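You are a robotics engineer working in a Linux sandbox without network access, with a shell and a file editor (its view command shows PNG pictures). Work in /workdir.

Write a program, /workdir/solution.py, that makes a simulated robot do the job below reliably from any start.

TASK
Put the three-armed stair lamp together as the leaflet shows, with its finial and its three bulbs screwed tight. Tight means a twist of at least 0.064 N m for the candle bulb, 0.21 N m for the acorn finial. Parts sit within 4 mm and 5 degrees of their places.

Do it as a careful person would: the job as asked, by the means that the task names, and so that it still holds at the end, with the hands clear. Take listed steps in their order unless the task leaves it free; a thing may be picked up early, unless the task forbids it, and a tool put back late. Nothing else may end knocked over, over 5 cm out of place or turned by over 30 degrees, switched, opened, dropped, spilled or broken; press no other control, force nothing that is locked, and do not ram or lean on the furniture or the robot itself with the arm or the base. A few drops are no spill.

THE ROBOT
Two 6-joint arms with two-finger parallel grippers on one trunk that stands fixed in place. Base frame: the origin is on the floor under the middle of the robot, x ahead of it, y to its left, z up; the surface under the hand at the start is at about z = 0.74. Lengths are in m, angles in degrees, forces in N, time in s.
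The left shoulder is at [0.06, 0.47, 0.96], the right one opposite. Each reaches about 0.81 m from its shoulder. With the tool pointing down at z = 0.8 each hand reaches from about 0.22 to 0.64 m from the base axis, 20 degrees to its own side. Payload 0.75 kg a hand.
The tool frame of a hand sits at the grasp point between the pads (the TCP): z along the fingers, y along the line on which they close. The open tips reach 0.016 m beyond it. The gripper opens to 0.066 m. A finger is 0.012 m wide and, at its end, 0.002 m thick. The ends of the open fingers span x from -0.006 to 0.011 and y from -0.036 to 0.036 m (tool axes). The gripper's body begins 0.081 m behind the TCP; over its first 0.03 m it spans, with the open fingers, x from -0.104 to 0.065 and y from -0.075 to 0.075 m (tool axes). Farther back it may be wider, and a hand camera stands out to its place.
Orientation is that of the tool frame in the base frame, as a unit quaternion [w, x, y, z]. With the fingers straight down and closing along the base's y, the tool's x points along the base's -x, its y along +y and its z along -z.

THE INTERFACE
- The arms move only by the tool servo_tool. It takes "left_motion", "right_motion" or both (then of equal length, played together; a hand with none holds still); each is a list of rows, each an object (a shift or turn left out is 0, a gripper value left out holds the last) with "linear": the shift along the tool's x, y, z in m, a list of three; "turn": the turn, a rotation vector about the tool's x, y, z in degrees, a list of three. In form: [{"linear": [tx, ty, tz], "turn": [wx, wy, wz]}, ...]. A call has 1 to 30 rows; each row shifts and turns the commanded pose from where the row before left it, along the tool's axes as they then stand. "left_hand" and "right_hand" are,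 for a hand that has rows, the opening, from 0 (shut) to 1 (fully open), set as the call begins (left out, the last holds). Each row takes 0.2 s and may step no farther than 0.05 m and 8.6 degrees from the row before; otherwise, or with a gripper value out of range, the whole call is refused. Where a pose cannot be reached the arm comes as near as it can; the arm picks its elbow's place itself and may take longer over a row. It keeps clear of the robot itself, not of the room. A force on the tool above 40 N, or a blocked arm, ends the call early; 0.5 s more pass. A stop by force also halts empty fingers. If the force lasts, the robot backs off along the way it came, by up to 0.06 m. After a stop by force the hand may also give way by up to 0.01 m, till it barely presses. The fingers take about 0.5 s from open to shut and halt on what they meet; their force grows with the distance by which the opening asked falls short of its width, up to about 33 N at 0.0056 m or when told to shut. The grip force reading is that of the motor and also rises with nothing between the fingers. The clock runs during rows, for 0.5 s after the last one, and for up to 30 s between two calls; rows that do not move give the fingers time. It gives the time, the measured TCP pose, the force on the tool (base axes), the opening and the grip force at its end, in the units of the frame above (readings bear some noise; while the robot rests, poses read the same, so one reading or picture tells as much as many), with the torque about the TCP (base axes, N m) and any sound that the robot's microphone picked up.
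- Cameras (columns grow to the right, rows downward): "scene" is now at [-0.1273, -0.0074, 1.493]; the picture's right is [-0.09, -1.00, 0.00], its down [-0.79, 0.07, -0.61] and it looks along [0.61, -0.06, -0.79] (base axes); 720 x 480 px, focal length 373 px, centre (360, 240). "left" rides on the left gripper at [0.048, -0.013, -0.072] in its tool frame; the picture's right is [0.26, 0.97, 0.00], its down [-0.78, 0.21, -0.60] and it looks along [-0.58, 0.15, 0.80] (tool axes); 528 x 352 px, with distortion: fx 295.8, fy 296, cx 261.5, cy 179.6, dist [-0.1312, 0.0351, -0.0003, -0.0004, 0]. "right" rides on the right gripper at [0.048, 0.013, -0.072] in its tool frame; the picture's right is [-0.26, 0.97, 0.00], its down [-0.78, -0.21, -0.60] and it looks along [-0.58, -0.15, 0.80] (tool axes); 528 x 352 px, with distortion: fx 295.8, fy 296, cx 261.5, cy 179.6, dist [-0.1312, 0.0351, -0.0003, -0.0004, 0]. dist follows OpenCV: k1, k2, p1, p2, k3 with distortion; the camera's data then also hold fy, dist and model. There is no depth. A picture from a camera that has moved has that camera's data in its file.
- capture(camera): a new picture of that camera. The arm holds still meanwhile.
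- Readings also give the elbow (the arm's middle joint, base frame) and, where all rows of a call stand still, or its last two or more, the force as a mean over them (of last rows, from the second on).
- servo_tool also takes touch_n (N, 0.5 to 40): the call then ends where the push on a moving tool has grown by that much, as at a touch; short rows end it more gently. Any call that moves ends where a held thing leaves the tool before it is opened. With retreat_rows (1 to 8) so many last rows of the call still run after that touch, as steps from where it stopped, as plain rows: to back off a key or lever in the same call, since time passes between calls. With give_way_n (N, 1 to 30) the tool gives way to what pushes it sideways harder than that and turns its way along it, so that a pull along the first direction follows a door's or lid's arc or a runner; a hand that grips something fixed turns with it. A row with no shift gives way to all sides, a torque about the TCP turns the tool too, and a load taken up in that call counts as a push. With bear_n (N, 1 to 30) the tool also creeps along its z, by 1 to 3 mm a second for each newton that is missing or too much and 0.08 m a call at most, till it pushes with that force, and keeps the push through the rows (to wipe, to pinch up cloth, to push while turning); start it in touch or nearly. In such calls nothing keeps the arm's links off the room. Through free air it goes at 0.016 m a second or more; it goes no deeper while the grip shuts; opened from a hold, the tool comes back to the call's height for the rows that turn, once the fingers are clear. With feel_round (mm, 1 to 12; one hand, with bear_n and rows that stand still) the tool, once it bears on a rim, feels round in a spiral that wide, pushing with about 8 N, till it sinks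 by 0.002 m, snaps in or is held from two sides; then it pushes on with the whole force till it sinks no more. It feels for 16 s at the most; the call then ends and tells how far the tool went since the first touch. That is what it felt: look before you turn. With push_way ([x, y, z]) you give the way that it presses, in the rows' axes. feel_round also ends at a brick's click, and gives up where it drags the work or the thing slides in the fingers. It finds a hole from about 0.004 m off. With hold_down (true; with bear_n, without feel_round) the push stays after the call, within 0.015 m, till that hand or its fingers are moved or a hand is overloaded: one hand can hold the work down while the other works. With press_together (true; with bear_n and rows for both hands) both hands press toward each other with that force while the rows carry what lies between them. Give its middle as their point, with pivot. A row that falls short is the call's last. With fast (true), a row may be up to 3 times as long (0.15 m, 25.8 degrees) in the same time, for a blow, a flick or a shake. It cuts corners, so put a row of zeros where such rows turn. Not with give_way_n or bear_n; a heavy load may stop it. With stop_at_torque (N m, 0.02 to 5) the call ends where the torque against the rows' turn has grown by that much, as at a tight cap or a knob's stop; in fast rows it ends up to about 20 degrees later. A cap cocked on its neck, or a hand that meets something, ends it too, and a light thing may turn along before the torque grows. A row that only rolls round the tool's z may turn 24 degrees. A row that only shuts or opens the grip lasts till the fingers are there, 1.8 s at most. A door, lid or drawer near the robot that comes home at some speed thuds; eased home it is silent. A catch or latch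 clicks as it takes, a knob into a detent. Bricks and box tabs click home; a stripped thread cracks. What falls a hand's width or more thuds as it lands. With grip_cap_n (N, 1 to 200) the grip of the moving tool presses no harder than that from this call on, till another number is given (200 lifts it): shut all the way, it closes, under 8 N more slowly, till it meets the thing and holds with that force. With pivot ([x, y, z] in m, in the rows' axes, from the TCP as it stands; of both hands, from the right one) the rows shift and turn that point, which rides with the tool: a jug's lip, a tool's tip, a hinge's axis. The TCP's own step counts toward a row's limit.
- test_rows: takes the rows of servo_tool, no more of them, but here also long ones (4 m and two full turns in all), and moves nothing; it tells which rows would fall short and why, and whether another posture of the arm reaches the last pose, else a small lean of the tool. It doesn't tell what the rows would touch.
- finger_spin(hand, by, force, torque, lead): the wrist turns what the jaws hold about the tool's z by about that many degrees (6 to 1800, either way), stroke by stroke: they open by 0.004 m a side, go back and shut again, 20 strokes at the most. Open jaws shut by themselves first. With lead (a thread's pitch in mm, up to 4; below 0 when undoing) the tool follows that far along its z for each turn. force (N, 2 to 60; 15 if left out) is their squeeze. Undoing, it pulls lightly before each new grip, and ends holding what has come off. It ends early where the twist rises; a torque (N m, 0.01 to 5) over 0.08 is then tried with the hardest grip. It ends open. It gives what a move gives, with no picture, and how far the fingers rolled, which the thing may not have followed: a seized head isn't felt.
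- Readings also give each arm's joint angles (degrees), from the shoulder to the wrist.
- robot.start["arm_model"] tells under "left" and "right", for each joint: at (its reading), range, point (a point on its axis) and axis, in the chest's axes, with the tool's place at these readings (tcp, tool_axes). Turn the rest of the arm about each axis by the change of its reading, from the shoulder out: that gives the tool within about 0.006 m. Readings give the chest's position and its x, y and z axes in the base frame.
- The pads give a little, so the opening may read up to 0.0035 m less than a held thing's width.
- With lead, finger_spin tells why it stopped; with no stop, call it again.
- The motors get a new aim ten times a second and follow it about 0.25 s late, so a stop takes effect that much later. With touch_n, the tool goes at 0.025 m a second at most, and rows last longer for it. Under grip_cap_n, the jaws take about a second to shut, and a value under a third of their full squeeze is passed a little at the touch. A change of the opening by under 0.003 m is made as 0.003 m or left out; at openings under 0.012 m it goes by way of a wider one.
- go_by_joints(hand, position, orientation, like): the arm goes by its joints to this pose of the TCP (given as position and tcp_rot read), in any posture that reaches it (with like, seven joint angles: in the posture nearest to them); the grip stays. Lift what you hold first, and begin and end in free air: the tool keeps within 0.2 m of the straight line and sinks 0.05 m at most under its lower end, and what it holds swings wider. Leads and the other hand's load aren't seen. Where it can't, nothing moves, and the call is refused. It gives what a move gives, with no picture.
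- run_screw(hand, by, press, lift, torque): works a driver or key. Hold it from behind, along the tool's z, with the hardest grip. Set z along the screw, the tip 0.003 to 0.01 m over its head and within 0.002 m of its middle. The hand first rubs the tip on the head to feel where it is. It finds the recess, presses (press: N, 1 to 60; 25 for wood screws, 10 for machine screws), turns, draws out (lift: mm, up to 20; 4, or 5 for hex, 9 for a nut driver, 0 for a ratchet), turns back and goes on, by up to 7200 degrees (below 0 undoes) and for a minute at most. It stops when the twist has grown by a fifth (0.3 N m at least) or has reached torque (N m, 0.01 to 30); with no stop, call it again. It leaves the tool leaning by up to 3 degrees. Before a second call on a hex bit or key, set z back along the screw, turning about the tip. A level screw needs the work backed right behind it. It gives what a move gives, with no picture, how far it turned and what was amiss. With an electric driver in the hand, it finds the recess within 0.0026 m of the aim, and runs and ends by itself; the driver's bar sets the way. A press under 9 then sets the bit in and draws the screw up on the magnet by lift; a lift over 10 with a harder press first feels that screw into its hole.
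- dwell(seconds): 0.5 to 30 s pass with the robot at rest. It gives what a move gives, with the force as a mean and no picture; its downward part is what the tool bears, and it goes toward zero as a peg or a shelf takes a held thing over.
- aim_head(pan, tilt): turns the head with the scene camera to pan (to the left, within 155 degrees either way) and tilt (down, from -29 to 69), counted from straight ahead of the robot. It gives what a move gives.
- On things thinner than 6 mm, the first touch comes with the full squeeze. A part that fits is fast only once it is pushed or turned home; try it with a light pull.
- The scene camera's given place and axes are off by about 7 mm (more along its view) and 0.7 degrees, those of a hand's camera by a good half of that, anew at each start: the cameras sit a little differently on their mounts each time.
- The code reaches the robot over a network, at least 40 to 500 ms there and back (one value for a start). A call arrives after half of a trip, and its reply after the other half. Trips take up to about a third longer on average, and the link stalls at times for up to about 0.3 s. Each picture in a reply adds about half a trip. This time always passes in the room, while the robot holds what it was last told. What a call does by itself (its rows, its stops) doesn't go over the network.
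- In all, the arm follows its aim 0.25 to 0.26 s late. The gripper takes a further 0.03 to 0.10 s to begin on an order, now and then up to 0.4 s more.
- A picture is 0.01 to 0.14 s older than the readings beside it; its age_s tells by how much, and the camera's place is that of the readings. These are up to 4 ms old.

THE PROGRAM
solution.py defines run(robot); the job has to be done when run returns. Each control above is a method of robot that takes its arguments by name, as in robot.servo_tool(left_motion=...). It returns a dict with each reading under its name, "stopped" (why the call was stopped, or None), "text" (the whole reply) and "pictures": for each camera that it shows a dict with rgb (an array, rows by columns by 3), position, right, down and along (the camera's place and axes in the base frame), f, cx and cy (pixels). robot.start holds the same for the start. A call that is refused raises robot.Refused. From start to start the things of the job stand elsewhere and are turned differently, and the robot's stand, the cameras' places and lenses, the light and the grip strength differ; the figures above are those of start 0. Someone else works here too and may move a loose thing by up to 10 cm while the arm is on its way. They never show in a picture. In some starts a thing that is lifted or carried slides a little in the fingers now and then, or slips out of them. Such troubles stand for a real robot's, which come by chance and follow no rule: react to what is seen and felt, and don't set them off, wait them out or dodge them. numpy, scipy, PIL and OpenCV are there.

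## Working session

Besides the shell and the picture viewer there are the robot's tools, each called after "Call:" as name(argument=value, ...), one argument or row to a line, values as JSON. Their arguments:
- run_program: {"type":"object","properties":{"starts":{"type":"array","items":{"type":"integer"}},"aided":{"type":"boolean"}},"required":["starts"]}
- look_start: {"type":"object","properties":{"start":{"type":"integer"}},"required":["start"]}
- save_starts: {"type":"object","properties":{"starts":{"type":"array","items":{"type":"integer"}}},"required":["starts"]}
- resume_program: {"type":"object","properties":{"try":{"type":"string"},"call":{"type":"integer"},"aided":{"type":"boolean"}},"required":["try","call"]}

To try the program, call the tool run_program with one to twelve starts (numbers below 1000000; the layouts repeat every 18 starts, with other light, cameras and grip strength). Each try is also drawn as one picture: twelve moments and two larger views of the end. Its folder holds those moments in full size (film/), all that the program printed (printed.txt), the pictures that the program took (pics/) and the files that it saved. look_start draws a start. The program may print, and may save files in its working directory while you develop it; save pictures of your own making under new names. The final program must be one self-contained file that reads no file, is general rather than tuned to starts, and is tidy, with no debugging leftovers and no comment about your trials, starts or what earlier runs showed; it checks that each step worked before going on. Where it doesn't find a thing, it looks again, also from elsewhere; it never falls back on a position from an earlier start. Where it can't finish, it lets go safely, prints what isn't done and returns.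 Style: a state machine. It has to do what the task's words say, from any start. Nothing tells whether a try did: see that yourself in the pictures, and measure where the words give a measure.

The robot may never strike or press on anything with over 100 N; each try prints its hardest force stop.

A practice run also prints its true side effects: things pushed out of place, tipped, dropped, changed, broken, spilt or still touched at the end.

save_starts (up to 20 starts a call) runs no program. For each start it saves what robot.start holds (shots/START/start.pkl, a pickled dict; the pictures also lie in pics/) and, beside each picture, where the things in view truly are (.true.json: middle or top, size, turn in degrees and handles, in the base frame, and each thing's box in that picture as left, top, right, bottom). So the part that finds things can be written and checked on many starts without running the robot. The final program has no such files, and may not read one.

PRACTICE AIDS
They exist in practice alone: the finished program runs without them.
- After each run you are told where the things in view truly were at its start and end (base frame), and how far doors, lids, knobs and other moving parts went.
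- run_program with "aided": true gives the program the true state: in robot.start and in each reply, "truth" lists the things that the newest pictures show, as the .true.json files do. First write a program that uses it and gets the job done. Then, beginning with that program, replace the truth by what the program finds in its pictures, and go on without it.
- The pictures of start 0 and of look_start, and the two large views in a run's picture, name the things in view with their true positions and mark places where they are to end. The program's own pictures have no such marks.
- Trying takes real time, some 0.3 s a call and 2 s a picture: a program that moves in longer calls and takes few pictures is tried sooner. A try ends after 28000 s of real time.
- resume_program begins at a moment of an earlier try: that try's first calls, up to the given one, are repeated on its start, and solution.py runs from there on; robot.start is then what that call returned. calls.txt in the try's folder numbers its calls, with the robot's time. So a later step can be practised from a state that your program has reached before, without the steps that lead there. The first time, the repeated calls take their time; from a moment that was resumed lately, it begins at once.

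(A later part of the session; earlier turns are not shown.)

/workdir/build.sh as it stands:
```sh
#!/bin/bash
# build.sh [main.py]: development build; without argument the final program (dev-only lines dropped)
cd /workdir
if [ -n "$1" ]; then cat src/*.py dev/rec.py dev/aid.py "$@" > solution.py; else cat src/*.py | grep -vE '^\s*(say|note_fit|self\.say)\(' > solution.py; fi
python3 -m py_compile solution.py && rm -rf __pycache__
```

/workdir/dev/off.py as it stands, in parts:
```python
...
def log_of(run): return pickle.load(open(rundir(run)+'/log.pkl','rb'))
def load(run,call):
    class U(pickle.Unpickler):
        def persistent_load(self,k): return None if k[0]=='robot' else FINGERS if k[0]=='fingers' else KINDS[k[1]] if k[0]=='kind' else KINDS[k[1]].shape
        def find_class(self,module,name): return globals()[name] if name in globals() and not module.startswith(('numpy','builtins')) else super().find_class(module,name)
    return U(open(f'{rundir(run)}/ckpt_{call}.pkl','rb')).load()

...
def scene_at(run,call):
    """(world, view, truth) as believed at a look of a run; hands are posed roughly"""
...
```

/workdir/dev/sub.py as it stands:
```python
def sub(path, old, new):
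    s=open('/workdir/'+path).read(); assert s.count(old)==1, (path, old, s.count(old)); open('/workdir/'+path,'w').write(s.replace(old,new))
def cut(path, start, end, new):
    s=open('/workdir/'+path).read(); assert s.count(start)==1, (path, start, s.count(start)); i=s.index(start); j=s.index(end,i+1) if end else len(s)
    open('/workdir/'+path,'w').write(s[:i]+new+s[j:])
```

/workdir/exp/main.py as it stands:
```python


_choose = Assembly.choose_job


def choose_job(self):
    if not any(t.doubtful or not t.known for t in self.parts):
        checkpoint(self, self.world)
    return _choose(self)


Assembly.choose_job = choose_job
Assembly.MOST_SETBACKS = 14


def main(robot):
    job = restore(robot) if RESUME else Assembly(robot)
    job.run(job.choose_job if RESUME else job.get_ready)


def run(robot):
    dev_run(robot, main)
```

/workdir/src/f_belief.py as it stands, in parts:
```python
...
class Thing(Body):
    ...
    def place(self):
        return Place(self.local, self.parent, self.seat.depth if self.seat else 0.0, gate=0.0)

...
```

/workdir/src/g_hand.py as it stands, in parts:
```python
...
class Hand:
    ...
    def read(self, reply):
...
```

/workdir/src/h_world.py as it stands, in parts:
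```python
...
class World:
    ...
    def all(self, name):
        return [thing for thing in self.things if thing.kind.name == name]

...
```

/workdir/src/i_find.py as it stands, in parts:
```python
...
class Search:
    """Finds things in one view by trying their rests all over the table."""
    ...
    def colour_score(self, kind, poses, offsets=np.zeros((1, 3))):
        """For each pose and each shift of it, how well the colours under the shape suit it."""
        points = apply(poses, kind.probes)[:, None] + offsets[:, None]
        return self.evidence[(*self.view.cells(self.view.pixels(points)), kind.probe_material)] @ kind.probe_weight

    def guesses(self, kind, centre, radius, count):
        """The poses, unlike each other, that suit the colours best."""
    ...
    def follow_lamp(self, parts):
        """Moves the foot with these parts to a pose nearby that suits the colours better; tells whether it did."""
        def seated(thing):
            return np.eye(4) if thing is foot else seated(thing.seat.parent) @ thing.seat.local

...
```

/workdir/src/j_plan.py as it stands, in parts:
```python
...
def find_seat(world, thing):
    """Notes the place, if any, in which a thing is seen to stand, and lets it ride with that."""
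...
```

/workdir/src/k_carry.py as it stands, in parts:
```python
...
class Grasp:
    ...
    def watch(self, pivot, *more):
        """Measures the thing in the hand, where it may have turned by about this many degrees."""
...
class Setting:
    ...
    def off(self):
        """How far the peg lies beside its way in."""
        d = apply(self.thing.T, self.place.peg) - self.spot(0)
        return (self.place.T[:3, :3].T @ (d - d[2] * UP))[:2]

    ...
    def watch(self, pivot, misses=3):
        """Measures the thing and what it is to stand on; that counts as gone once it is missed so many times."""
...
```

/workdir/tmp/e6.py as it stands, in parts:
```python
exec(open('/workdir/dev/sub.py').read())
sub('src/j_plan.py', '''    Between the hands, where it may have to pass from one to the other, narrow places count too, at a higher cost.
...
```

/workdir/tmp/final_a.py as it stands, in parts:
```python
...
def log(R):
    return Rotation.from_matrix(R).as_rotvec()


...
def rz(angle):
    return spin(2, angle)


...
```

```bash
cd /workdir && ls && grep -n "follow_lamp" -r src && sed -n '/def follow_lamp/,/^    def [a-z_]*(/p' src/i_find.py && grep -n "def colour_score" -A45 src/*.py
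```

```text
build.sh
dev
exp
pics
runs
shots
solution.py
src
src_bak_ctx13
src_bak_ctx14
src_bak_ctx15
src_bak_ctx16
src_bak_ctx17
src_bak_ctx18
src_bak_ctx19
start0
tmp
src/i_find.py:127:    def follow_lamp(self, parts):
src/l_job.py:112:        pushed = Search(world, view, lamp).follow_lamp(lamp)
    def follow_lamp(self, parts):
        """Moves the foot with these parts to a pose nearby that suits the colours better; tells whether it did."""
        def seated(thing):
            return np.eye(4) if thing is foot else seated(thing.seat.parent) @ thing.seat.local

        foot, turns = self.world.all('foot')[0], np.arange(-45, 46, 3) * DEG
        moves = np.mgrid[-105:106:5, -105:106:5, 0:1].reshape(3, -1).T * MM
        scores = np.mean([self.colour_score(part.kind, foot.T @ rz(turns) @ seated(part), moves) for part in parts], 0)
        turn, move = np.unravel_index(np.argmax(scores), scores.shape)
        as_it_was = scores[np.abs(turns) < 4 * DEG][:, np.linalg.norm(moves, axis=1) < 6 * MM].max()
        say('follow', scores.max(), as_it_was, turns[turn] / DEG, moves[move] / MM)
        if scores.max() < as_it_was + 0.03:
            return False
        foot.put(moved(foot.T @ rz(turns[turn]), moves[move]))
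        foot.loosen(3 * UP, 5 - 4 * UP, foot.T)
        return True

    def find(self, thing, least, centre=np.zeros(2), radius=9.0):
src/i_find.py:26:    def colour_score(self, kind, poses, offsets=np.zeros((1, 3))):
src/i_find.py-27-        """For each pose and each shift of it, how well the colours under the shape suit it."""
src/i_find.py-28-        points = apply(poses, kind.probes)[:, None] + offsets[:, None]
src/i_find.py-29-        return self.evidence[(*self.view.cells(self.view.pixels(points)), kind.probe_material)] @ kind.probe_weight
src/i_find.py-30-
src/i_find.py-31-    def guesses(self, kind, centre, radius, count):
src/i_find.py-32-        """The poses, unlike each other, that suit the colours best."""
src/i_find.py-33-        step = np.clip(kind.shape.radius / 16, 2.5 * MM, 8 * MM)
src/i_find.py-34-        grid = np.mgrid[0.15:0.9:step, -0.8:0.8:step, 0:1].reshape(3, -1).T
src/i_find.py-35-        in_reach = np.hypot(grid[:, 0] - shoulder(1)[0], np.abs(grid[:, 1]) - shoulder(1)[1]) < 0.76
src/i_find.py-36-        grid = grid[(np.linalg.norm(grid[:, :2] - centre[:2], axis=1) < radius) & (in_reach | (not kind.is_part))]
src/i_find.py-37-        promising = cv2.dilate(np.ascontiguousarray(self.evidence[..., kind.material]), np.ones((3, 3))) > 0.05
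src/i_find.py-38-        poses, scores = [], []
src/i_find.py-39-        for rest in kind.rests:
src/i_find.py-40-            mark = apply(rest, kind.mark)
src/i_find.py-41-            heights = (10 * MM, 40 * MM, 70 * MM) if kind.name == 'shade' else (mark[2],)
src/i_find.py-42-            spots = grid[np.any([promising[self.view.cells(self.view.pixels(grid + (TABLE_Z + z) * UP))]
src/i_find.py-43-                                 for z in heights], 0)]
src/i_find.py-44-            for yaw in kind.yaws(rest) if len(spots) else ():
src/i_find.py-45-                T = shift(z=TABLE_Z) @ rz(yaw) @ shift(*-mark[:2]) @ rest
src/i_find.py-46-                score = self.colour_score(kind, T[None], spots)[0]
src/i_find.py-47-                for k in np.argsort(-score)[:200]:
src/i_find.py-48-                    poses.append(moved(T, spots[k]))
src/i_find.py-49-                    scores.append(score[k] + 0.1 * (len(kind.yaws(rest)) == 1))
src/i_find.py-50-        if not poses:
src/i_find.py-51-            return []
src/i_find.py-52-        poses, scores, chosen = np.array(poses), np.array(scores), []
src/i_find.py-53-        ends = kind.shape.radius * np.vstack([np.zeros(3), np.eye(3)[2 if kind.is_round else 0:]])
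src/i_find.py-54-        ends = apply(poses, kind.shape.centre + ends)
src/i_find.py-55-        while len(chosen) < count and scores.max() > 0.03:
src/i_find.py-56-            best = np.argmax(scores)
src/i_find.py-57-            chosen.append(poses[best])
src/i_find.py-58-            scores[np.linalg.norm(ends - ends[best], axis=2).max(1) < min(0.6 * kind.shape.radius, 0.025)] = -1
src/i_find.py-59-        return chosen
src/i_find.py-60-
src/i_find.py-61-    def quality(self, kind, fit):
src/i_find.py-62-        """How well a fit is borne out by edges, by the colours inside it and by those around it; at most about 1."""
src/i_find.py-63-        if fit is None or fit.edges < Fit.LEAST_EDGES:
src/i_find.py-64-            return 0.0
src/i_find.py-65-        inside = self.colour_score(kind, fit.T[None])[0, 0]
src/i_find.py-66-        contrast = fit.contour.outline_score(fit.T, np.zeros((1, 6)), 2)[0]
src/i_find.py-67-        return 0.5 * fit.support + min(0.6 * inside, 3 * inside - 0.2) + 0.3 * contrast - 0.003 * fit.surprise
src/i_find.py-68-
src/i_find.py-69-    def fit(self, thing, T, propped=False):
src/i_find.py-70-        """The quality and the fit for a thing that rests near a pose, on the table or, less surely, on a holder."""
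src/i_find.py-71-        kind, world, into, J = thing.kind, self.world, adjoint(inv(T)), self.view.camera.jacobian()
```

```bash
cd /workdir && cat tmp/t.py && ls runs 2>/dev/null | tail -5; df -h . | tail -1; free -m
```

```text
exec(open('dev/off.py').read())
last=[]
def say(*a): last[:]=a
def lampify(w):
    for t in w.things: t.seat=None
    for nm in ('arm','cover','column','finial','bulb','shade'):
        for t in w.all(nm):
            if t.known: find_seat(w,t)
rng=np.random.default_rng(int(sys.argv[1]))
import os
runs=[d[5:] for d in sorted(glob.glob('runs/03[1478]_*')+glob.glob('runs/04[01]_*')+glob.glob('runs/043_*')) if os.path.exists(d+'/log.pkl')][int(sys.argv[1])::2]
for run in runs:
    L=log_of(run); sv=[n[1] for n in L['notes'] if n[0]=='say' and n[2]=='STATE survey']
    pushes=[n[1] for n in L['notes'] if n[0]=='say' and n[2].startswith('take cover')]
    cs=[next((n[1] for n in L['notes'] if n[0]=='look' and n[2]=='scene' and n[1]>c),None) for c in sv if pushes and c>pushes[-1]][:2]
    for c in filter(None,cs):
        w,v,tr=scene_at(run,c); foot=w.all('foot')[0]; lampify(w)
        lamp=[t for t in w.things if t is foot or t.in_lamp]
        if len(lamp)<4: continue
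        t0=time.time()
        F=foot.T.copy(); s=Search(w,v,lamp); s.follow_lamp(lamp); a=list(last); dt=time.time()-t0
        a0=rng.uniform(0,6.28); foot.put(moved(F@rz(rng.choice([-1,1])*rng.uniform(5,25)*DEG),rng.uniform(5,80)*MM*np.array([np.cos(a0),np.sin(a0),0])))
        ok=s.follow_lamp(lamp); g=gap(foot.T,F)
        print(run,c,len(lamp),f'stay {a[1]:.2f} {a[2]:.2f} d{a[1]-a[2]:.2f} {a[3]:.0f} {a[4][:2]} | moved d{last[1]-last[2]:.2f} {ok} err {g[0]/MM:.0f} mm {g[1]/DEG:.0f} deg {dt:.0f}s')
    _W.clear()
044_start195
044_start196
044_start197
044_start198
044_start199
/dev/vda        252G   50G   32G  61% /
               total        used        free      shared  buff/cache   available
Mem:            3984         390        2816          13        1047        3594
Swap:              0           0           0
```

```bash
cd /workdir && cat > tmp/m.py <<'EOF'
exec(open('dev/off.py').read())
import tracemalloc, os
def say(*a): pass
def lampify(w):
    for t in w.things: t.seat=None
    for nm in ('arm','cover','column','finial','bulb','shade'):
        for t in w.all(nm):
            if t.known: find_seat(w,t)
run='040_start149' if os.path.exists('runs/040_start149') else sorted(glob.glob('runs/040_*'))[0][5:]
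L=log_of(run); sv=[n[1] for n in L['notes'] if n[0]=='say' and n[2]=='STATE survey']
print(run,sv)
c=[n[1] for n in L['notes'] if n[0]=='look' and n[2]=='scene' and n[1]>sv[-1]][0]
w,v,tr=scene_at(run,c); foot=w.all('foot')[0]; lampify(w)
lamp=[t for t in w.things if t is foot or t.in_lamp]
print(len(lamp),[len(t.kind.probes) for t in lamp])
tracemalloc.start()
s=Search(w,v,lamp); t0=time.time(); s.follow_lamp(lamp); print('follow',tracemalloc.get_traced_memory()[1]/1e6,time.time()-t0)
for nm in ('finial','bulb','shade','arm','column','cover','foot'):
    tracemalloc.reset_peak(); t=w.all(nm)[0]; s=Search(w,v,[t]); t0=time.time(); s.guesses(t.kind,np.zeros(2),9.0,4); print(nm,tracemalloc.get_traced_memory()[1]/1e6,time.time()-t0)
EOF
python3 tmp/m.py; sed -n 60,175p src/l_job.py
```

```text
040_start156 []
        return stopovers(self.world, thing, rests)

    # -- states that look

    def get_ready(self):
        for hand in self.world.hands:
            hand.jump(PARKED)
        self.survey()
        return self.calibrate

    def calibrate(self):
        """Lets each hand's camera see its own fingers and the table, which shows how the arm's readings err."""
        world = self.world
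        for hand in world.hands:
            hand.set_opening(FULL_OPENING)
            for x, y, yaw, pitch in ((0.3, 0.3, -0.5, 0), (0.36, 0.16, -0.9, 0.2)):
                world.travel(hand, hand.postures(shift(x, y * hand.side, 1.0) @ tool_facing(yaw * hand.side, pitch))[0])
                world.find_fingers(hand, world.picture(hand))
                world.look(hand)
            world.park(hand)
        return self.choose_job

    def survey(self):
        """Looks from the head, with the arms out of the way, for all that is missing or may have moved."""
        world = self.world
        for hand in world.hands:
            hand.has_bumped = False
            world.park(hand)
        pan, tilt = self.HEAD_AIMS[self.surveys % len(self.HEAD_AIMS)]
        world.call('aim_head', pan=pan, tilt=tilt)
        view = world.look()
        if world.table_sides is None:
            world.find_table(view)
        if world.frame:
            view = self.find_lamp(view)
        self.surveys += 1
        search = Search(world, view)
        for thing in world.things:
            if not thing.known:
                search.find(thing, 0.45)
        lost = [thing for thing in self.parts if not thing.known]
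        if not lost:
            return self.choose_job
        points = [np.array([x, y, TABLE_Z]) for x in (0.3, 0.46, 0.62) for y in np.arange(-0.5, 0.51, 0.2)]
        self.sweep_points = sorted(points, key=lambda point: norm(point - lost[0].middle))
        self.sweep_points[:0] = [(*thing.middle[:2], TABLE_Z) for thing in lost if thing.middle[2] > 0.5]
        return self.sweep

    def find_lamp(self, view):
        """Makes sure where the lamp stands, which may have been pushed; gives the newest view."""
        world, lamp = self.world, [thing for thing in self.parts if thing is self.foot or thing.in_lamp]
        self.foot.known = self.foot.checked = True
        pushed = Search(world, view, lamp).follow_lamp(lamp)
        for thing in lamp:
            if thing.is_fitted and (pushed or thing.misses >= 2):
                thing.take_seat()
        view = world.look() if pushed else view
        for thing in world.frame:
            thing.misses = 0
        return view

    def sweep(self):
        """Looks over the table with the hands' cameras, a stretch at a time, for the parts that are still missing."""
        lost = [thing for thing in self.parts if not thing.known]
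        if not lost:
            return self.choose_job
        if not self.sweep_points:
            self.world.mirages = []
            self.setbacks += 8
            raise Trouble(f'the {lost[0].kind.name} is nowhere to be seen')
        point = np.array(self.sweep_points.pop(0))
        hand = self.world.go_and_see(point)
        if hand:
            search = Search(self.world, self.world.look(hand))
            for thing in lost:
                search.find(thing, 0.55, point, 0.2)
        return self.sweep

    def inspect(self):
        """Makes sure from close by that a thing is there, and how it lies."""
        world, thing = self.world, self.thing
        where = thing.middle
        for attempt in range(2):
            hand = world.go_and_see(where, [thing], vary=attempt + thing.troubles)
            if hand is None:
                break
            thing.known = thing.seat is not None or not thing.kind.is_part
            view = world.look(hand, [thing])
            if thing.in_lamp and not attempt and world.lamp_is_missed:
                return self.survey
            if thing.in_lamp and not view.outcome.get(thing) and self.foot.misses >= 2:
                self.thing = self.foot
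                return self.inspect
            thing.known = bool(view.outcome.get(thing)) or Search(world, view, [thing]).has_sunk(thing)
            if thing.known or any(Search(world, view).find(thing, 0.55, where, radius) for radius in (0.08, 0.2)):
                thing.checked = norm(thing.middle - where) < 0.05
                find_seat(world, thing)
                return self.choose_job
        thing.known, thing.checked, thing.seat = False, False, None
        world.mirages.append((thing.kind.name, where))
        return self.survey

    # -- states that decide

    def choose_job(self):
        world = self.world
        if self.setbacks >= self.MOST_SETBACKS:
            return None
        has_bumped = any(hand.has_bumped for hand in world.hands)
        if has_bumped or world.lamp_is_missed or not all(thing.known for thing in self.parts):
            return self.survey
        doubtful = [thing for thing in world.known() if thing.doubtful]
        if doubtful:
            self.thing = min(doubtful, key=lambda thing: min(norm(thing.middle - h.T[:3, 3]) for h in world.hands))
            return self.inspect
        world.reserved, world.to_come = [], []Traceback (most recent call last):
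  File "/workdir/tmp/m.py", line 12, in <module>
    c=[n[1] for n in L['notes'] if n[0]=='look' and n[2]=='scene' and n[1]>sv[-1]][0]
                                                                           ~~^^^^
IndexError: list index out of range
```

```bash
cd /workdir && tail -15 runs/044_start199/printed.txt | cut -c1-200; tail -5 runs/044_start199/calls.txt | cut -c1-200; ls runs/044_start199
```

```text
belief shifted before finial
Setback: the finial is nowhere to be seen.
490 727.4 s dwell
491 728.8 s go_by_joints
492 730.2 s go_by_joints
493 731.5 s aim_head
494 731.6 s capture
calls.txt
ckpt_110.pkl
ckpt_133.pkl
ckpt_174.pkl
ckpt_190.pkl
ckpt_224.pkl
ckpt_239.pkl
ckpt_280.pkl
ckpt_300.pkl
ckpt_341.pkl
ckpt_380.pkl
ckpt_55.pkl
ckpt_84.pkl
film
film.png
pics
printed.txt
solution.py
```

```bash
cd /workdir && sed -i "s/^run=.*/run='044_start192'/" tmp/m.py && python3 tmp/m.py
```

```text
044_start192 [459, 469]
6 [120, 120, 120, 120, 120, 120]
follow 782.459888 3.232264757156372
finial 60.340579 0.9910688400268555
bulb 47.361497 0.4013984203338623
shade 60.684567 0.9608554840087891
arm 48.940422 3.7679011821746826
column 47.361994 0.16144752502441406
cover 55.332827 0.03709864616394043
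foot 47.362262 0.1780860424041748
```

```bash
cd /workdir && cat > tmp/e.py <<'EOF'
exec(open('dev/sub.py').read())
sub('src/i_find.py',"""        scores = np.mean([self.colour_score(part.kind, foot.T @ rz(turns) @ seated(part), moves) for part in parts], 0)
""","""        scores = np.array([sum(self.colour_score(part.kind, (foot.T @ rz(turn) @ seated(part))[None], moves)[0]
                               for part in parts) for turn in turns]) / len(parts)
""")
EOF
python3 tmp/e.py && ./build.sh exp/main.py && python3 tmp/m.py; grep -n "def watch" -B2 -A28 src/k_carry.py; grep -n "def lamp_is_missed" -B12 -A10 src/h_world.py; grep -n "def measure" -A50 src/h_world.py
```

```text
044_start192 [459, 469]
6 [120, 120, 120, 120, 120, 120]
follow 35.108816 1.8101253509521484
finial 60.340081 1.1421291828155518
bulb 47.361002 0.40221309661865234
shade 60.684028 1.0306694507598877
arm 48.939838 4.039809942245483
column 47.361409 0.16683554649353027
cover 55.336067 0.036424875259399414
foot 47.365548 0.1978156566619873
70-        thing.pull(centred, 0.03 if thing.held_firmly else 1e3, (1e3, 0.2, 1e3), frame, hand)
71-
72:    def watch(self, pivot, *more):
73-        """Measures the thing in the hand, where it may have turned by about this many degrees."""
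74-        thing = self.thing
75-        if thing.held_firmly:
76-            thing.loosen(0, 0.1 * pivot * UP, thing.T)
77-        else:
78-            frame = pose(self.hand.T[:3, :3], apply(thing.T, self.point))
79-            thing.loosen(pivot * np.array([0.3, 1, 0.3]), 0.1 * pivot, frame)
80-        if not (self.see(*more) or (thing.held_firmly and self.holds()) or self.see(*more) or self.regain()):
81-            raise Trouble(f'the {self.kind.name} does not show in the fingers as it should')
82-
83-    def regain(self):
84-        """Seeks the thing where it may have turned and slid down in the fingers; tells whether it is found."""
85-        world, hand, thing = self.world, self.hand, self.thing
86-        grip, across = apply(thing.T, self.point), hand.T[:3, 1]
87-        doubt = (4, 7, 4), (5, 0.5, 5), pose(hand.T[:3, :3], grip)
88-        fits = [best_fit(self.view, thing.shape, moved(turned(thing.T, pivot * DEG * across, grip), -slid * MM * UP),
89-                         thing.covariance(*doubt), [], self.kind.is_round, world.rng)
90-                for pivot in range(-45, 46, 15) for slid in (0, 12, 24)]
91-        fit = max((fit for fit in fits if fit and fit.edges > 40), key=lambda fit: fit.support, default=None)
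92-        say('regain', fit and (fit.support, untwist(inv(thing.T) @ fit.T) / ([DEG] * 3 + [MM] * 3)))
93-        if fit is None or fit.support < 0.4 or not self.holds():
94-            return False
95-        thing.put(inv(hand.T) @ fit.guess, hand)
96-        thing.loosen(*doubt)
97-        world.learn(self.view, thing, fit)
98-        self.point = thing.grip = self.point + (apply(inv(thing.T), grip) - self.point) * UP
99-        return True
100-
--
452-        return (apply(self.thing.T, self.place.peg) - self.spot(0))[2]
453-
454:    def watch(self, pivot, misses=3):
455-        """Measures the thing and what it is to stand on; that counts as gone once it is missed so many times."""
456-        parent = self.place.parent
457-        self.grasp.watch(pivot, *filter(None, [parent]))
458-        self.say('seen')
459-        if parent and parent.misses >= misses:
460-            parent.checked = False
461-            raise Trouble(f'the {parent.kind.name} is not where it was')
462-
463-    def arrive(self):
464-        self.world.travel(self.hand, self.hand.posture_near(self.tool(self.place.clear_height), self.q))
465-        self.watch(1, misses=1)
466-
467-    def hover(self, height, aside=(0, 0), within=0.8 * MM):
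468-        """Comes down in short steps, each of which also mends the sideways error."""
469-        hand = self.hand
470-        q = hand.posture_near(self.tool(height - 6 * MM, aside), hand.q)
471-        obstacles = self.world.obstacles(but=[self.thing])
472-        if not within_limits(q, True) or self.world.clearance(hand, q[None], hand.opening, obstacles)[0] < -1 * MM:
473-            raise Trouble(f'no room to set the {self.thing.kind.name} in as it is held')
474-        if self.place.depth > height + 10 * MM:
475-            hand.settle(self.tool(self.place.depth + 8 * MM), self.peg, 2 * MM, 3)
476-            hand.slide_to(self.peg, self.spot(height + 10 * MM), 8 * MM)
477-        hand.settle(self.tool(height + 10 * MM, aside), self.peg, 3 * MM, 3)
478-        self.watch(0.5)
479-        hand.settle(self.tool(height + 8 * MM, aside), self.peg, 4 * MM, 2)
480-        for _ in range(7):
481-            if self.height < height + 1 * MM and norm(self.off - aside) < within:
482-                break
43-    def all(self, name):
44-        return [thing for thing in self.things if thing.kind.name == name]
45-
46-    def known(self, but=()):
47-        return [thing for thing in self.things if thing.known and thing not in but]
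48-
49-    @property
50-    def frame(self):
51-        """The foot and its arms, once these are all in."""
52-        return (self.all('foot') + self.all('arm')) * all(arm.is_fitted for arm in self.all('arm'))
53-
54-    @property
55:    def lamp_is_missed(self):
56-        return any(thing.misses >= 2 or (thing.parent is None and not thing.checked) for thing in self.frame)
57-
58-    def on_table(self, points):
59-        """How far each point (x, y) lies inside the table's edge."""
60-        return -(points @ self.table_sides[:, :2].T + self.table_sides[:, 2]).max(-1)
61-
62-    # -- looking
63-
64-    def find_table(self, view):
65-        """Takes the table's outline from the green that a view from the head shows."""
133:    def measure(self, view, thing, thorough):
134-        """Fits a thing near where it is believed to be, and learns from that.
135-
136-        Gives True if it is there, False if it is not, and None if this view cannot tell.
137-        """
138-        relation, others = thing.against(view.camera), self.in_front_of(view, thing, thing.T)
139-        spread, fit, play, merit = relation @ self.belief.P @ relation.T, None, None, -1
140-        pockets_filled = thing.kind.name == 'foot' and all(arm.in_lamp for arm in self.all('arm'))
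141-        looks_round = thing.kind.is_round or pockets_filled
142-        for k, wider in enumerate(thing.plays()[:3 if thorough else 1]):
143-            tried = best_fit(view, thing.shape, thing.T, spread + wider, others, looks_round, self.rng)
144-            if tried is None:
145-                return None
146-            if tried.support * min(1, tried.edges / max((fit or tried).edges, 1) + 0.2) - 0.025 * k > merit:
147-                fit, play, merit = tried, wider, tried.support - 0.025 * k
148-        note_fit(self, view, thing, fit)
149-        if fit.support < self.SEEN or fit.edges < 20:
150-            return False if fit.support < 0.35 and fit.edges >= 30 else None
151-        if thing.kind.name == 'finial' and self.in_column(apply(fit.T, thing.shape.centre)):
152-            return False
153-        if self.belief.surprise(fit.rows @ relation, fit.values, fit.noise()) > 25:
154-            if fit.support < 0.6:
155-                return None
156-            self.belief.P[thing.slot, thing.slot] += play + np.outer(fit.step, fit.step)
157-        self.learn(view, thing, fit)
158-        return True
159-
160-    def learn(self, view, thing, fit):
161-        self.belief.update(fit.rows @ thing.against(view.camera), fit.values, fit.noise())
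162-        view.T = view.camera.T
163-        if thing.kind.name == 'foot' and not any(arm.in_lamp or arm.grip is not None for arm in self.all('arm')):
164-            turn, margin = pocket_turn(view, thing.T)
165-            if abs(turn) > 5 * DEG and margin > 0.03:
166-                say('pockets turned', turn / DEG, margin)
167-                thing.local = thing.local @ rz(turn)
168-                thing.loosen(3 * UP, 0, thing.T)
169-
170-    def look(self, hand=None, first=()):
171-        """Takes a picture and measures all that it shows; gives the view, with the outcome for each thing."""
172-        view = self.picture(hand)
173-        self.mask_robot(view)
174-        sizes = {}
175-        for thing in self.known():
176-            middle = apply(inv(view.T), thing.middle)
177-            size = view.focal[0] * thing.shape.radius / norm(middle)
178-            outside = np.abs(view.project(middle) - view.middle) - view.middle
179-            if middle[2] > 0 and outside.max() < size and (hand is None or norm(middle) < 0.45 or thing in first):
180-                sizes[thing] = size
181-        view.outcome = {}
182-        order = sorted(sizes, key=lambda t: (t.kind.name == 'leaflet', t.parent is not None, t in first, -sizes[t]))
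183-        for thing in order:
```

```bash
cd /workdir && sed -n 183,215p src/h_world.py; cat exp/main.py | head -70; grep -n "misses" src/*.py
```

```text
        for thing in order:
            view.outcome[thing] = seen = self.measure(view, thing, thing in first)
            if seen is not None:
                thing.misses = 0 if seen else thing.misses + (1 if hand or not thing.is_loose else 3)
        for thing in order:
            if view.outcome[thing] and thing.is_fitted:
                thing.parent.misses = 0
        return view

    # -- keeping clear

    @staticmethod
    def gaps(centres, radii, obstacles, limit):
        """For each set of balls, its least distance from the obstacles (shape, pose), up to limit."""
        least = np.full(len(centres), limit)
        for shape, T in obstacles:
            offset = centres - apply(T, shape.centre)
            near = np.einsum('kni,kni->kn', offset, offset) < (shape.radius + radii + limit) ** 2
            sets, balls = np.nonzero(near)
            if len(sets):
                np.minimum.at(least, sets, shape.distance(apply(inv(T), centres[sets, balls])) - radii[balls])
        return least

    def obstacles(self, but=()):
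        return [(thing.shape, thing.T) for thing in self.known(but)]

    def clearance(self, hand, q, opening, obstacles, limit=30 * MM, others=True, floor=TABLE_Z):
        """For each posture, how far the hand and arm stay from the table, the obstacles and the rest of the robot."""
        frames, gripper = hand.frames(q), gripper_balls(opening)
        limb = limb_balls(frames)
        centres = np.concatenate([apply(frames[-1], gripper[:, :3]), limb], 1)
        radii = np.r_[gripper[:, 3], LIMB_RADII]
        padded = radii + np.where(radii > 16 * MM, 4 * MM, 0)


_choose = Assembly.choose_job


def choose_job(self):
    if not any(t.doubtful or not t.known for t in self.parts):
        checkpoint(self, self.world)
    return _choose(self)


Assembly.choose_job = choose_job
Assembly.MOST_SETBACKS = 14


def main(robot):
    job = restore(robot) if RESUME else Assembly(robot)
    job.run(job.choose_job if RESUME else job.get_ready)


def run(robot):
    dev_run(robot, main)
src/e_view.py:173:    def misses(self, T):
src/e_view.py:194:        met = np.minimum(self.weight / np.where(self.rim, 0.4, 0.3), 1) * np.exp(-0.5 * (self.misses(T) / allowed) ** 2)
src/e_view.py:249:        misses, slopes = self.contour.misses(self.T), self.contour.slopes(self.T)
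src/e_view.py:252:        weight = self.contour.weight / (1 + (misses / scale) ** 2) / scale ** 2
src/e_view.py:253:        return slopes.T @ (slopes * weight[:, None]), slopes.T @ (weight * misses)
src/f_belief.py:109:        self.misses = self.troubles = self.turns = 0
src/f_belief.py:137:        return (self.kind.is_part and not self.checked) or (self.misses >= 3 and in_the_open)
src/h_world.py:56:        return any(thing.misses >= 2 or (thing.parent is None and not thing.checked) for thing in self.frame)
src/h_world.py:186:                thing.misses = 0 if seen else thing.misses + (1 if hand or not thing.is_loose else 3)
src/h_world.py:189:                thing.parent.misses = 0
src/i_find.py:159:        thing.known, thing.checked, thing.done, thing.misses, thing.seat = True, False, False, 0, None
src/k_carry.py:454:    def watch(self, pivot, misses=3):
src/k_carry.py:459:        if parent and parent.misses >= misses:
src/k_carry.py:465:        self.watch(1, misses=1)
src/l_job.py:114:            if thing.is_fitted and (pushed or thing.misses >= 2):
src/l_job.py:118:            thing.misses = 0
src/l_job.py:150:            if thing.in_lamp and not view.outcome.get(thing) and self.foot.misses >= 2:
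```

```bash
cd /workdir && cat > tmp/m.py <<'EOF'
exec(open('dev/off.py').read())
L=log_of('044_start184')
import collections
print(collections.Counter(n[0] for n in L['notes']))
for k in ('look','fit'):
    n=[n for n in L['notes'] if n[0]==k][200:201]
    print(str(n)[:700])
EOF
python3 tmp/m.py; sed -n 1,40p dev/lg.py
```

```text
Counter({'fit': 753, 'say': 355, 'look': 140})
[]
[('fit', 131, 4, 'shade', 0.822409102819188, 81, array([-0.01, -0.  ,  0.  , -0.  ,  0.  ,  0.  ]), array([0.  , 0.  , 0.35, 0.  , 0.  , 0.  ]), array([[ 0.12,  0.99, -0.11, -0.23],
       [ 0.41,  0.06,  0.91, -0.06],
       [ 0.9 , -0.15, -0.4 ,  0.33],
       [ 0.  ,  0.  ,  0.  ,  1.  ]]))]
# lg.py RUN [from [to]] [-f] [-c]: prints notes ; -f fits too ; -c calls too
import sys,pickle,glob,numpy as np
np.set_printoptions(precision=2,suppress=True,linewidth=220)
a=[x for x in sys.argv[1:] if not x.startswith('-')]
d=glob.glob(f'/workdir/runs/*{a[0]}')[-1]; L=pickle.load(open(d+'/log.pkl','rb'))
lo=int(a[1]) if len(a)>1 else 0; hi=int(a[2]) if len(a)>2 else 10**6
out=[]
S=np.array([np.pi/180]*3+[1e-3]*3)
for n in L['notes']:
    if not lo<=n[1]<=hi: continue
    if n[0]=='say': out.append((n[1],1,f'{n[1]} {n[2]}'))
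    elif n[0]=='fit' and '-f' in sys.argv: out.append((n[1],1,f'{n[1]}   fit {n[3]}#{n[2]} s{n[4]:.2f} n{n[5]} {np.round(n[6]/S,1)} sig {np.round(n[7]/S,1)}'))
if '-c' in sys.argv:
    for i,(name,kw,r) in enumerate(L['calls']):
        if not lo<=i+1<=hi: continue
        if isinstance(r,str): s='REFUSED '+r
        elif name=='capture': s=kw['camera']
        else:
            h=kw.get('hand') or ('left' if 'left_motion' in kw else 'right')
            rows=kw.get(h+'_motion',[])
            s=f"{h} rows{len(rows)} {({k:v for k,v in kw.items() if 'motion' not in k and k not in('hand','position','orientation','like')})} t{r['time']:.0f} p{np.array(r[h+'_position'])*1e3} F{np.array(r[h+'_contact_force'])} M{np.array(r[h+'_moment'])} w{r[h+'_grip_width']*1e3:.1f} g{r[h+'_finger_force']:.0f} {r['stopped'] or ''}"
            if name not in('servo_tool','go_by_joints','dwell','aim_head') or 'sound' in r['text'] or '-t' in sys.argv: s+=' | '+r['text'].split('\n')[0][:400]
        out.append((i+1,0,f'{i+1} > {name} {s}'))
for o in sorted(out,key=lambda o:o[:2]): print(o[2])
```

```bash
cd /workdir && grep -n "SEEN =" src/h_world.py; cat > tmp/m.py <<'EOF'
import pickle,glob,collections,os
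for d in sorted(glob.glob('runs/03[78]_*')+glob.glob('runs/04[01]_*')+['runs/044_start184','runs/044_start192']):
    if not os.path.exists(d+'/log.pkl'): continue
    L=pickle.load(open(d+'/log.pkl','rb'))
    m=collections.Counter(); on=False; job=''; ev=[]
    for n in L['notes']:
        if n[0]=='say' and n[2].startswith('take '):
            job=n[2].split()[1]; on=on or job=='cover'
        if n[0]=='fit' and on and n[3] in('arm','foot','cover','column'):
            if n[4]>=0.42 and n[5]>=20: m[n[2]]=0
            elif n[4]<0.35 and n[5]>=30:
                m[n[2]]+=1
                if m[n[2]]==2 and n[3]!=job: ev.append((n[1],n[3],job,2))
                if m[n[2]]==3 and n[3]!=job: ev.append((n[1],n[3],job,3))
    if ev: print(d[5:],ev[:8])
EOF
python3 tmp/m.py
```

```text
19:    SEEN = 0.5
037_start133 [(806, 'arm', 'bulb', 2)]
037_start140 [(866, 'arm', 'shade', 2), (868, 'arm', 'shade', 3)]
037_start143 [(798, 'column', 'bulb', 2), (804, 'column', 'bulb', 3), (806, 'cover', 'bulb', 2), (811, 'cover', 'bulb', 3), (909, 'arm', 'bulb', 2), (981, 'arm', 'shade', 2), (983, 'arm', 'shade', 3), (983, 'arm', 'shade', 2)]
038_start147 [(101, 'arm', 'foot', 2), (103, 'arm', 'foot', 3)]
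038_start148 [(1035, 'arm', 'shade', 2), (1039, 'arm', 'shade', 3)]
038_start149 [(106, 'column', 'arm', 2)]
038_start153 [(681, 'foot', 'bulb', 2), (686, 'foot', 'bulb', 3)]
040_start157 [(855, 'column', 'bulb', 2)]
040_start158 [(987, 'arm', 'shade', 2), (990, 'arm', 'shade', 3), (997, 'arm', 'shade', 2), (997, 'cover', 'shade', 2)]
040_start161 [(810, 'arm', 'bulb', 2)]
040_start162 [(751, 'arm', 'bulb', 2)]
040_start164 [(975, 'arm', 'shade', 2), (997, 'arm', 'shade', 3)]
040_start165 [(101, 'arm', 'foot', 2)]
041_start167 [(353, 'arm', 'cover', 2)]
041_start168 [(435, 'foot', 'arm', 2), (438, 'foot', 'arm', 3)]
041_start171 [(691, 'foot', 'bulb', 2), (700, 'foot', 'bulb', 2), (706, 'foot', 'bulb', 3), (708, 'column', 'bulb', 2), (711, 'column', 'bulb', 3), (808, 'arm', 'shade', 2)]
041_start172 [(918, 'arm', 'shade', 2), (920, 'arm', 'shade', 3), (1003, 'arm', 'shade', 2)]
044_start184 [(352, 'arm', 'column', 2), (352, 'arm', 'column', 2), (352, 'cover', 'column', 2), (357, 'arm', 'column', 3), (357, 'arm', 'column', 3), (357, 'cover', 'column', 3)]
044_start192 [(459, 'arm', 'finial', 2), (463, 'arm', 'finial', 2), (463, 'arm', 'finial', 3)]
```

```bash
cd /workdir && sed -n 175,520p src/l_job.py
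```

```text
        world.reserved, world.to_come = [], []
        if not any(thing.in_lamp for thing in self.parts):
            site = self.site = Site(world, self.reluctance, self.site)
            say('site', site.place.T[:2, 3] / MM, 'cost', site.cost, site.reached, [t.kind.name for t in site.in_the_way])
            world.reserved, world.to_come = site.room, site.lamp
            if site.in_the_way:
                return self.pick(site.in_the_way, self.stopovers)
            if not site.reached:
                return self.pick([self.foot], lambda foot: [site.place])
            world.to_come = []
        for name in self.STEPS:
            undone = [thing for thing in world.all(name) if not thing.is_fitted]
            for self.thing in filter(self.is_set, undone):
                return self.fasten
            if undone:
                return self.pick(undone, self.goals)
        return None if self.reviewed else self.review

    def plan(self, things, goals_of):
        """Chooses the easiest of these things and the first move toward its goals; tells whether there is one."""
        plans = [(*first_move(self.world, thing, goals_of(thing)), thing) for thing in things]
        cost, self.move, self.thing = min(plans, key=lambda plan: plan[0] + 3 * plan[2].troubles)
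        return np.isfinite(cost)

    def pick(self, things, goals_of):
        for self.world.cramped in (False, True):
            if self.plan(things, goals_of):
                return self.take
        return self.make_room

    def make_room(self):
        """Has a part moved that is in a thing's way; failing that, the thing is to be raked."""
        thing, (spot, in_the_way) = self.thing, blockers(self.world, self.thing)
        self.world.reserved = self.world.reserved + [(self.world.free_room, shift(*spot, TABLE_Z))]
        if in_the_way and self.plan(in_the_way, self.stopovers):
            return self.take
        self.thing = thing
        return self.rake

    def review(self):
        """Has the outer parts of the finished lamp looked at once more."""
        self.reviewed = True
        for thing in self.world.all('shade') + self.world.all('finial'):
            thing.checked, thing.done = False, thing.kind.torque > 0
        return self.choose_job

    # -- states that act

    def take(self):
        self.grasp = Grasp(self.world, self.thing, self.move.source, self.move.grasp)
        self.grasp.approach()
        self.grasp.close()
        self.targets = [self.move.target.place]
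        if self.thing is self.foot:
            return self.slide_foot
        self.grasp.lift()
        return self.set_down

    def rake(self):
        world, thing = self.world, self.thing
        thing.checked = False
        if thing is self.foot or thing.seat:
            raise Trouble(f'there is no way to move the {thing.kind.name}')
        thing.troubles += 1
        Rake(world, thing).push()
        return self.choose_job

    def slide_foot(self):
        self.reluctance *= 1.1
        self.grasp.drag(self.targets[0])
        self.reluctance *= 1.8
        self.grasp.release()
        return self.choose_job

    def set_down(self):
        self.setting = Setting(self.grasp, self.targets)
        self.setting.arrive()
        self.setting.enter()
        self.setting.lower()
        return self.let_go

    def let_go(self):
        thing, place = self.thing, self.setting.place
        self.grasp.release(place.parent)
        thing.troubles += 0.5 * (not place.in_lamp)
        if place.in_lamp and not self.is_set(thing):
            thing.checked = False
            thing.loosen(2, 3, thing.level_frame)
            raise Trouble(f'the {thing.kind.name} does not seem to sit in its place')
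        self.world.look()
        return self.choose_job

    def fasten(self):
        """Pushes an arm home or screws a part tight; the other parts only rest in their seats."""
        kind = self.thing.kind
        if kind.torque or kind.name == 'arm':
            self.grasp = (Screwing if kind.torque else Pushing)(self.world, self.thing)
            self.grasp.approach()
            self.grasp.fasten()
        if kind.name in ('cover', 'column'):
            self.thing.take_seat(shift(z=self.thing.seat.error(self.thing)[2]))
        if kind.name == 'finial':
            for thing in self.parts:
                if thing.kind.name in ('arm', 'cover', 'column'):
                    thing.take_seat()
        self.thing.done = True
        return self.choose_job

    # -- states that mend

    def recover(self):
        """Gets the hands into free air; a thing that is still held is put down where it can be taken anew."""
        self.world.call('dwell', seconds=0.5)
        if self.thing:
            self.thing.troubles += 1
        grasp = self.grasp
        if grasp and grasp.hand.load:
            if grasp.holds() and grasp.thing is not self.foot:
                return self.put_aside
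            grasp.give_up()
        if grasp and not grasp.over:
            grasp.withdraw()
        return self.choose_job

    def put_aside(self):
        """Tries the intended place once more, then a stopover, then any way of laying the thing on the table.

        After a bump the thing goes back to where it came from, for its place may have been pushed away.
        """
        grasp, thing = self.grasp, self.grasp.thing
        grasp.rescues += 1
        if grasp.rescues > 5:
            grasp.abandon()
            return self.choose_job
        grasp.rise()
        if grasp.rescues > 3:
            self.targets = self.stopovers(thing, [resting(thing.shape, -thing.local[2, :3])] + thing.kind.rests)
        elif grasp.rescues > 1:
            self.targets = self.stopovers(thing) + [grasp.source]
        elif grasp.hand.has_bumped:
            self.targets = [grasp.source]
        return self.set_down

    def finish(self):
        """Leaves nothing in the hands, takes them away, and tells what is not done."""
        for hand in self.world.hands:
            for step in (self.grasp.abandon if hand.load else None, lambda: self.world.park(hand)):
                try:
                    step and step()
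                except Trouble as trouble:
                    print(f'Setback: {trouble}.')
        undone = [thing.kind.name for thing in self.parts if thing is not self.foot and not thing.is_fitted]
        print('Not done: ' + ', '.join(undone) + '.' if undone else 'The lamp is together.')


def run(robot):
    job = Assembly(robot)
    job.run(job.get_ready)
```

```bash
cd /workdir && cat > tmp/e.py <<'EOF'
exec(open('dev/sub.py').read())
sub('src/k_carry.py','''        """Measures the thing and what it is to stand on; that counts as gone once it is missed so many times."""
        parent = self.place.parent
        self.grasp.watch(pivot, *filter(None, [parent]))
        self.say('seen')
        if parent and parent.misses >= misses:
''','''        """Measures the thing and what it is to stand on; that counts as gone once it is missed so many times.

        The middle of the lamp shows little of itself, so there the arms have a say, too.
        """
        parent = self.place.parent
        self.grasp.watch(pivot, *filter(None, [parent]))
        self.say('seen')
        over_the_hub = self.place.in_lamp and self.thing.kind.name in ('column', 'finial')
        if parent and (parent.misses >= misses or (over_the_hub and self.world.lamp_is_missed)):
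''')
EOF
python3 tmp/e.py && cat exp/x15.py | head -50 && ./build.sh exp/x15.py && python3 dev/lint.py | tail -4; ls runs | cut -c1-3 | uniq -c | tr '\n' ' '; du -sh runs
```

```text
_choose = Assembly.choose_job
_count = [0, None]


def choose_job(self):
    if not any(t.doubtful or not t.known for t in self.parts):
        checkpoint(self, self.world)
    state = _choose(self)
    if _count[1] is None:
        _count[1] = np.random.default_rng(int(abs(self.foot.T[0, 3]) * 1e7))
        _count.append(_count[1].choice(['cover', 'column', 'finial', 'bulb', 'bulb', 'shade', 'shade', 'shade']))
    if state == self.take and not _count[0] and self.thing.kind.name == _count[2] and self.move.target.place.in_lamp:
        _count[0], rng = 1, _count[1]
        a = rng.uniform(0, 6.28)
        turn, move = rng.choice([-1, 1]) * rng.uniform(8, 20) * DEG, rng.uniform(10, 22) * MM * np.array([np.cos(a), np.sin(a), 0])
        self.foot.local = moved(self.foot.T @ rz(turn), move)
        say('TROUBLE made: belief shifted', turn / DEG, move / MM)
        print('belief shifted before', _count[2])
    return state


Assembly.choose_job = choose_job
Assembly.MOST_SETBACKS = 14


def main(robot):
    job = restore(robot) if RESUME else Assembly(robot)
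    job.run(job.choose_job if RESUME else job.get_ready)


def run(robot):
    dev_run(robot, main)
imports ['cv2', 'np', 'ndimage', 'ConvexHull', 'Rotation', '_pickle', 'traceback', 'sys', 'types', 'pickle', 'io', 'pickle', 'io', 'base64', 'zlib'] unused []
undefined []
undefined self attrs []
[(1578, "say('pockets turned', turn / DEG, margin)"), (1890, "say('revise', thing.kind.name, kept, quality, fit and fit.T[:3, 2] @ thing.T[:3,"), (1917, "say('follow', scores.max(), as_it_was, turns[turn] / DEG, moves[move] / MM)"), (1927, "say('find', thing.kind.name, self.world.things.index(thing), quality, fit and fi"), (2305, "say('take', self.kind.name, world.things.index(thing), self.hand.name, 'pitch', "), (2332, "say('settled', untwist(inv(self.tool()) @ hand.T) / ([DEG] * 3 + [MM] * 3))"), (2337, "say('grip', self.hand.opening / MM, self.width / MM)"), (2381, "say('regain', fit and (fit.support, untwist(inv(thing.T) @ fit.T) / ([DEG] * 3 +"), (2398, "say('draw out', room / MM)"), (2407, "say('in hand', untwist(self.relation @ self.thing.local) / ([DEG] * 3 + [MM] * 3"), (2415, "say('drag', way / MM, heading(thing.T[:3, 0]) / DEG, force(hand))"), (2464, "say('released', thing.checked, thing.seat and (inv(thing.seat.T) @ thing.T)[:3, "), (2516, "say('pushed', (apply(self.hand.T, self.tip) - self.top(0)) / MM, force(self.hand"), (2560, "say('start', (inv(self.tool()) @ hand.T)[:3, 3] / MM, self.seat.error(self.thing"), (2574, "say('stroke', thing.turns, stopped, hand.twist, self.held / MM, hand.opening / M"), (2589, "say('tighten', twist, np.array(twists), self.held / MM, hand.opening / MM, truth"), (2687, "say('rake', thing.kind.name, hand.name, self.opening / MM, (end - start)[:3, 3] "), (2720, "say('put', self.thing.kind.name, 'on', self.place.parent and self.place.parent.k"),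 (2750, "self.say('seen')"), (2780, "self.say('hover')"), (2784, "self.say('pressed')"), (2799, "self.say('borne')"), (2902, "say('STATE', state.__name__)"), (2905, "say('TROUBLE', trouble)"), (2906, "print(f'Setback: {trouble}.')"), (3056, "say('site', site.place.T[:2, 3] / MM, 'cost', site.cost, site.reached, [t.kind.n"), (3203, "print(f'Setback: {trouble}.')"), (3205, "print('Not done: ' + ', '.join(undone) + '.' if undone else 'The lamp is togethe"), (3214, 'import pickle as _pickle'), (3236, "_pickle.dump(dict(start=self.start, calls=self.calls, **more), open('log.pkl', '"), (3246, 'def say(*words):'), (3280, 'say(traceback.format_exc())'), (3281, 'print(traceback.format_exc().splitlines()[-1][:200])'), (3292, 'import pickle, io'), (3297, 'class P(pickle.Pickler):'), (3299, "with open(f'ckpt_{len(REC.calls) + RESUMED_AT}.pkl', 'wb') as f:"), (3307, 'import pickle, io, base64, zlib'), (3310, 'class U(pickle.Unpickler):'), (3318, 'def truth_near(thing):'), (3319, "t = next((c[2]['truth'] for c in REC.calls[::-1] if c[0] == 'capture' and 'truth"), (3327, 'def _setting_say(self, what):'), (3328, "say(' ', what, np.r_[self.off, self.height] / MM, 'virtual', (self.place.T[:3, :"), (3351, "say('TROUBLE made: belief shifted', turn / DEG, move / MM)"), (3352, "print('belief shifted before', _count[2])")]
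      1 002       1 003       1 004       2 005       2 006       1 007       1 008       1 009       1 010       2 011      10 012       3 013       4 014       4 015       4 016       4 017       6 018       1 019       1 020       4 021       6 022       1 023       9 024       3 025      10 026      12 027       1 028       1 029       1 030      12 031       1 032       1 033      12 034       1 035       6 036      12 037      12 038      12 039      12 040      12 041       1 042      12 043      12 044 48G	runs
```

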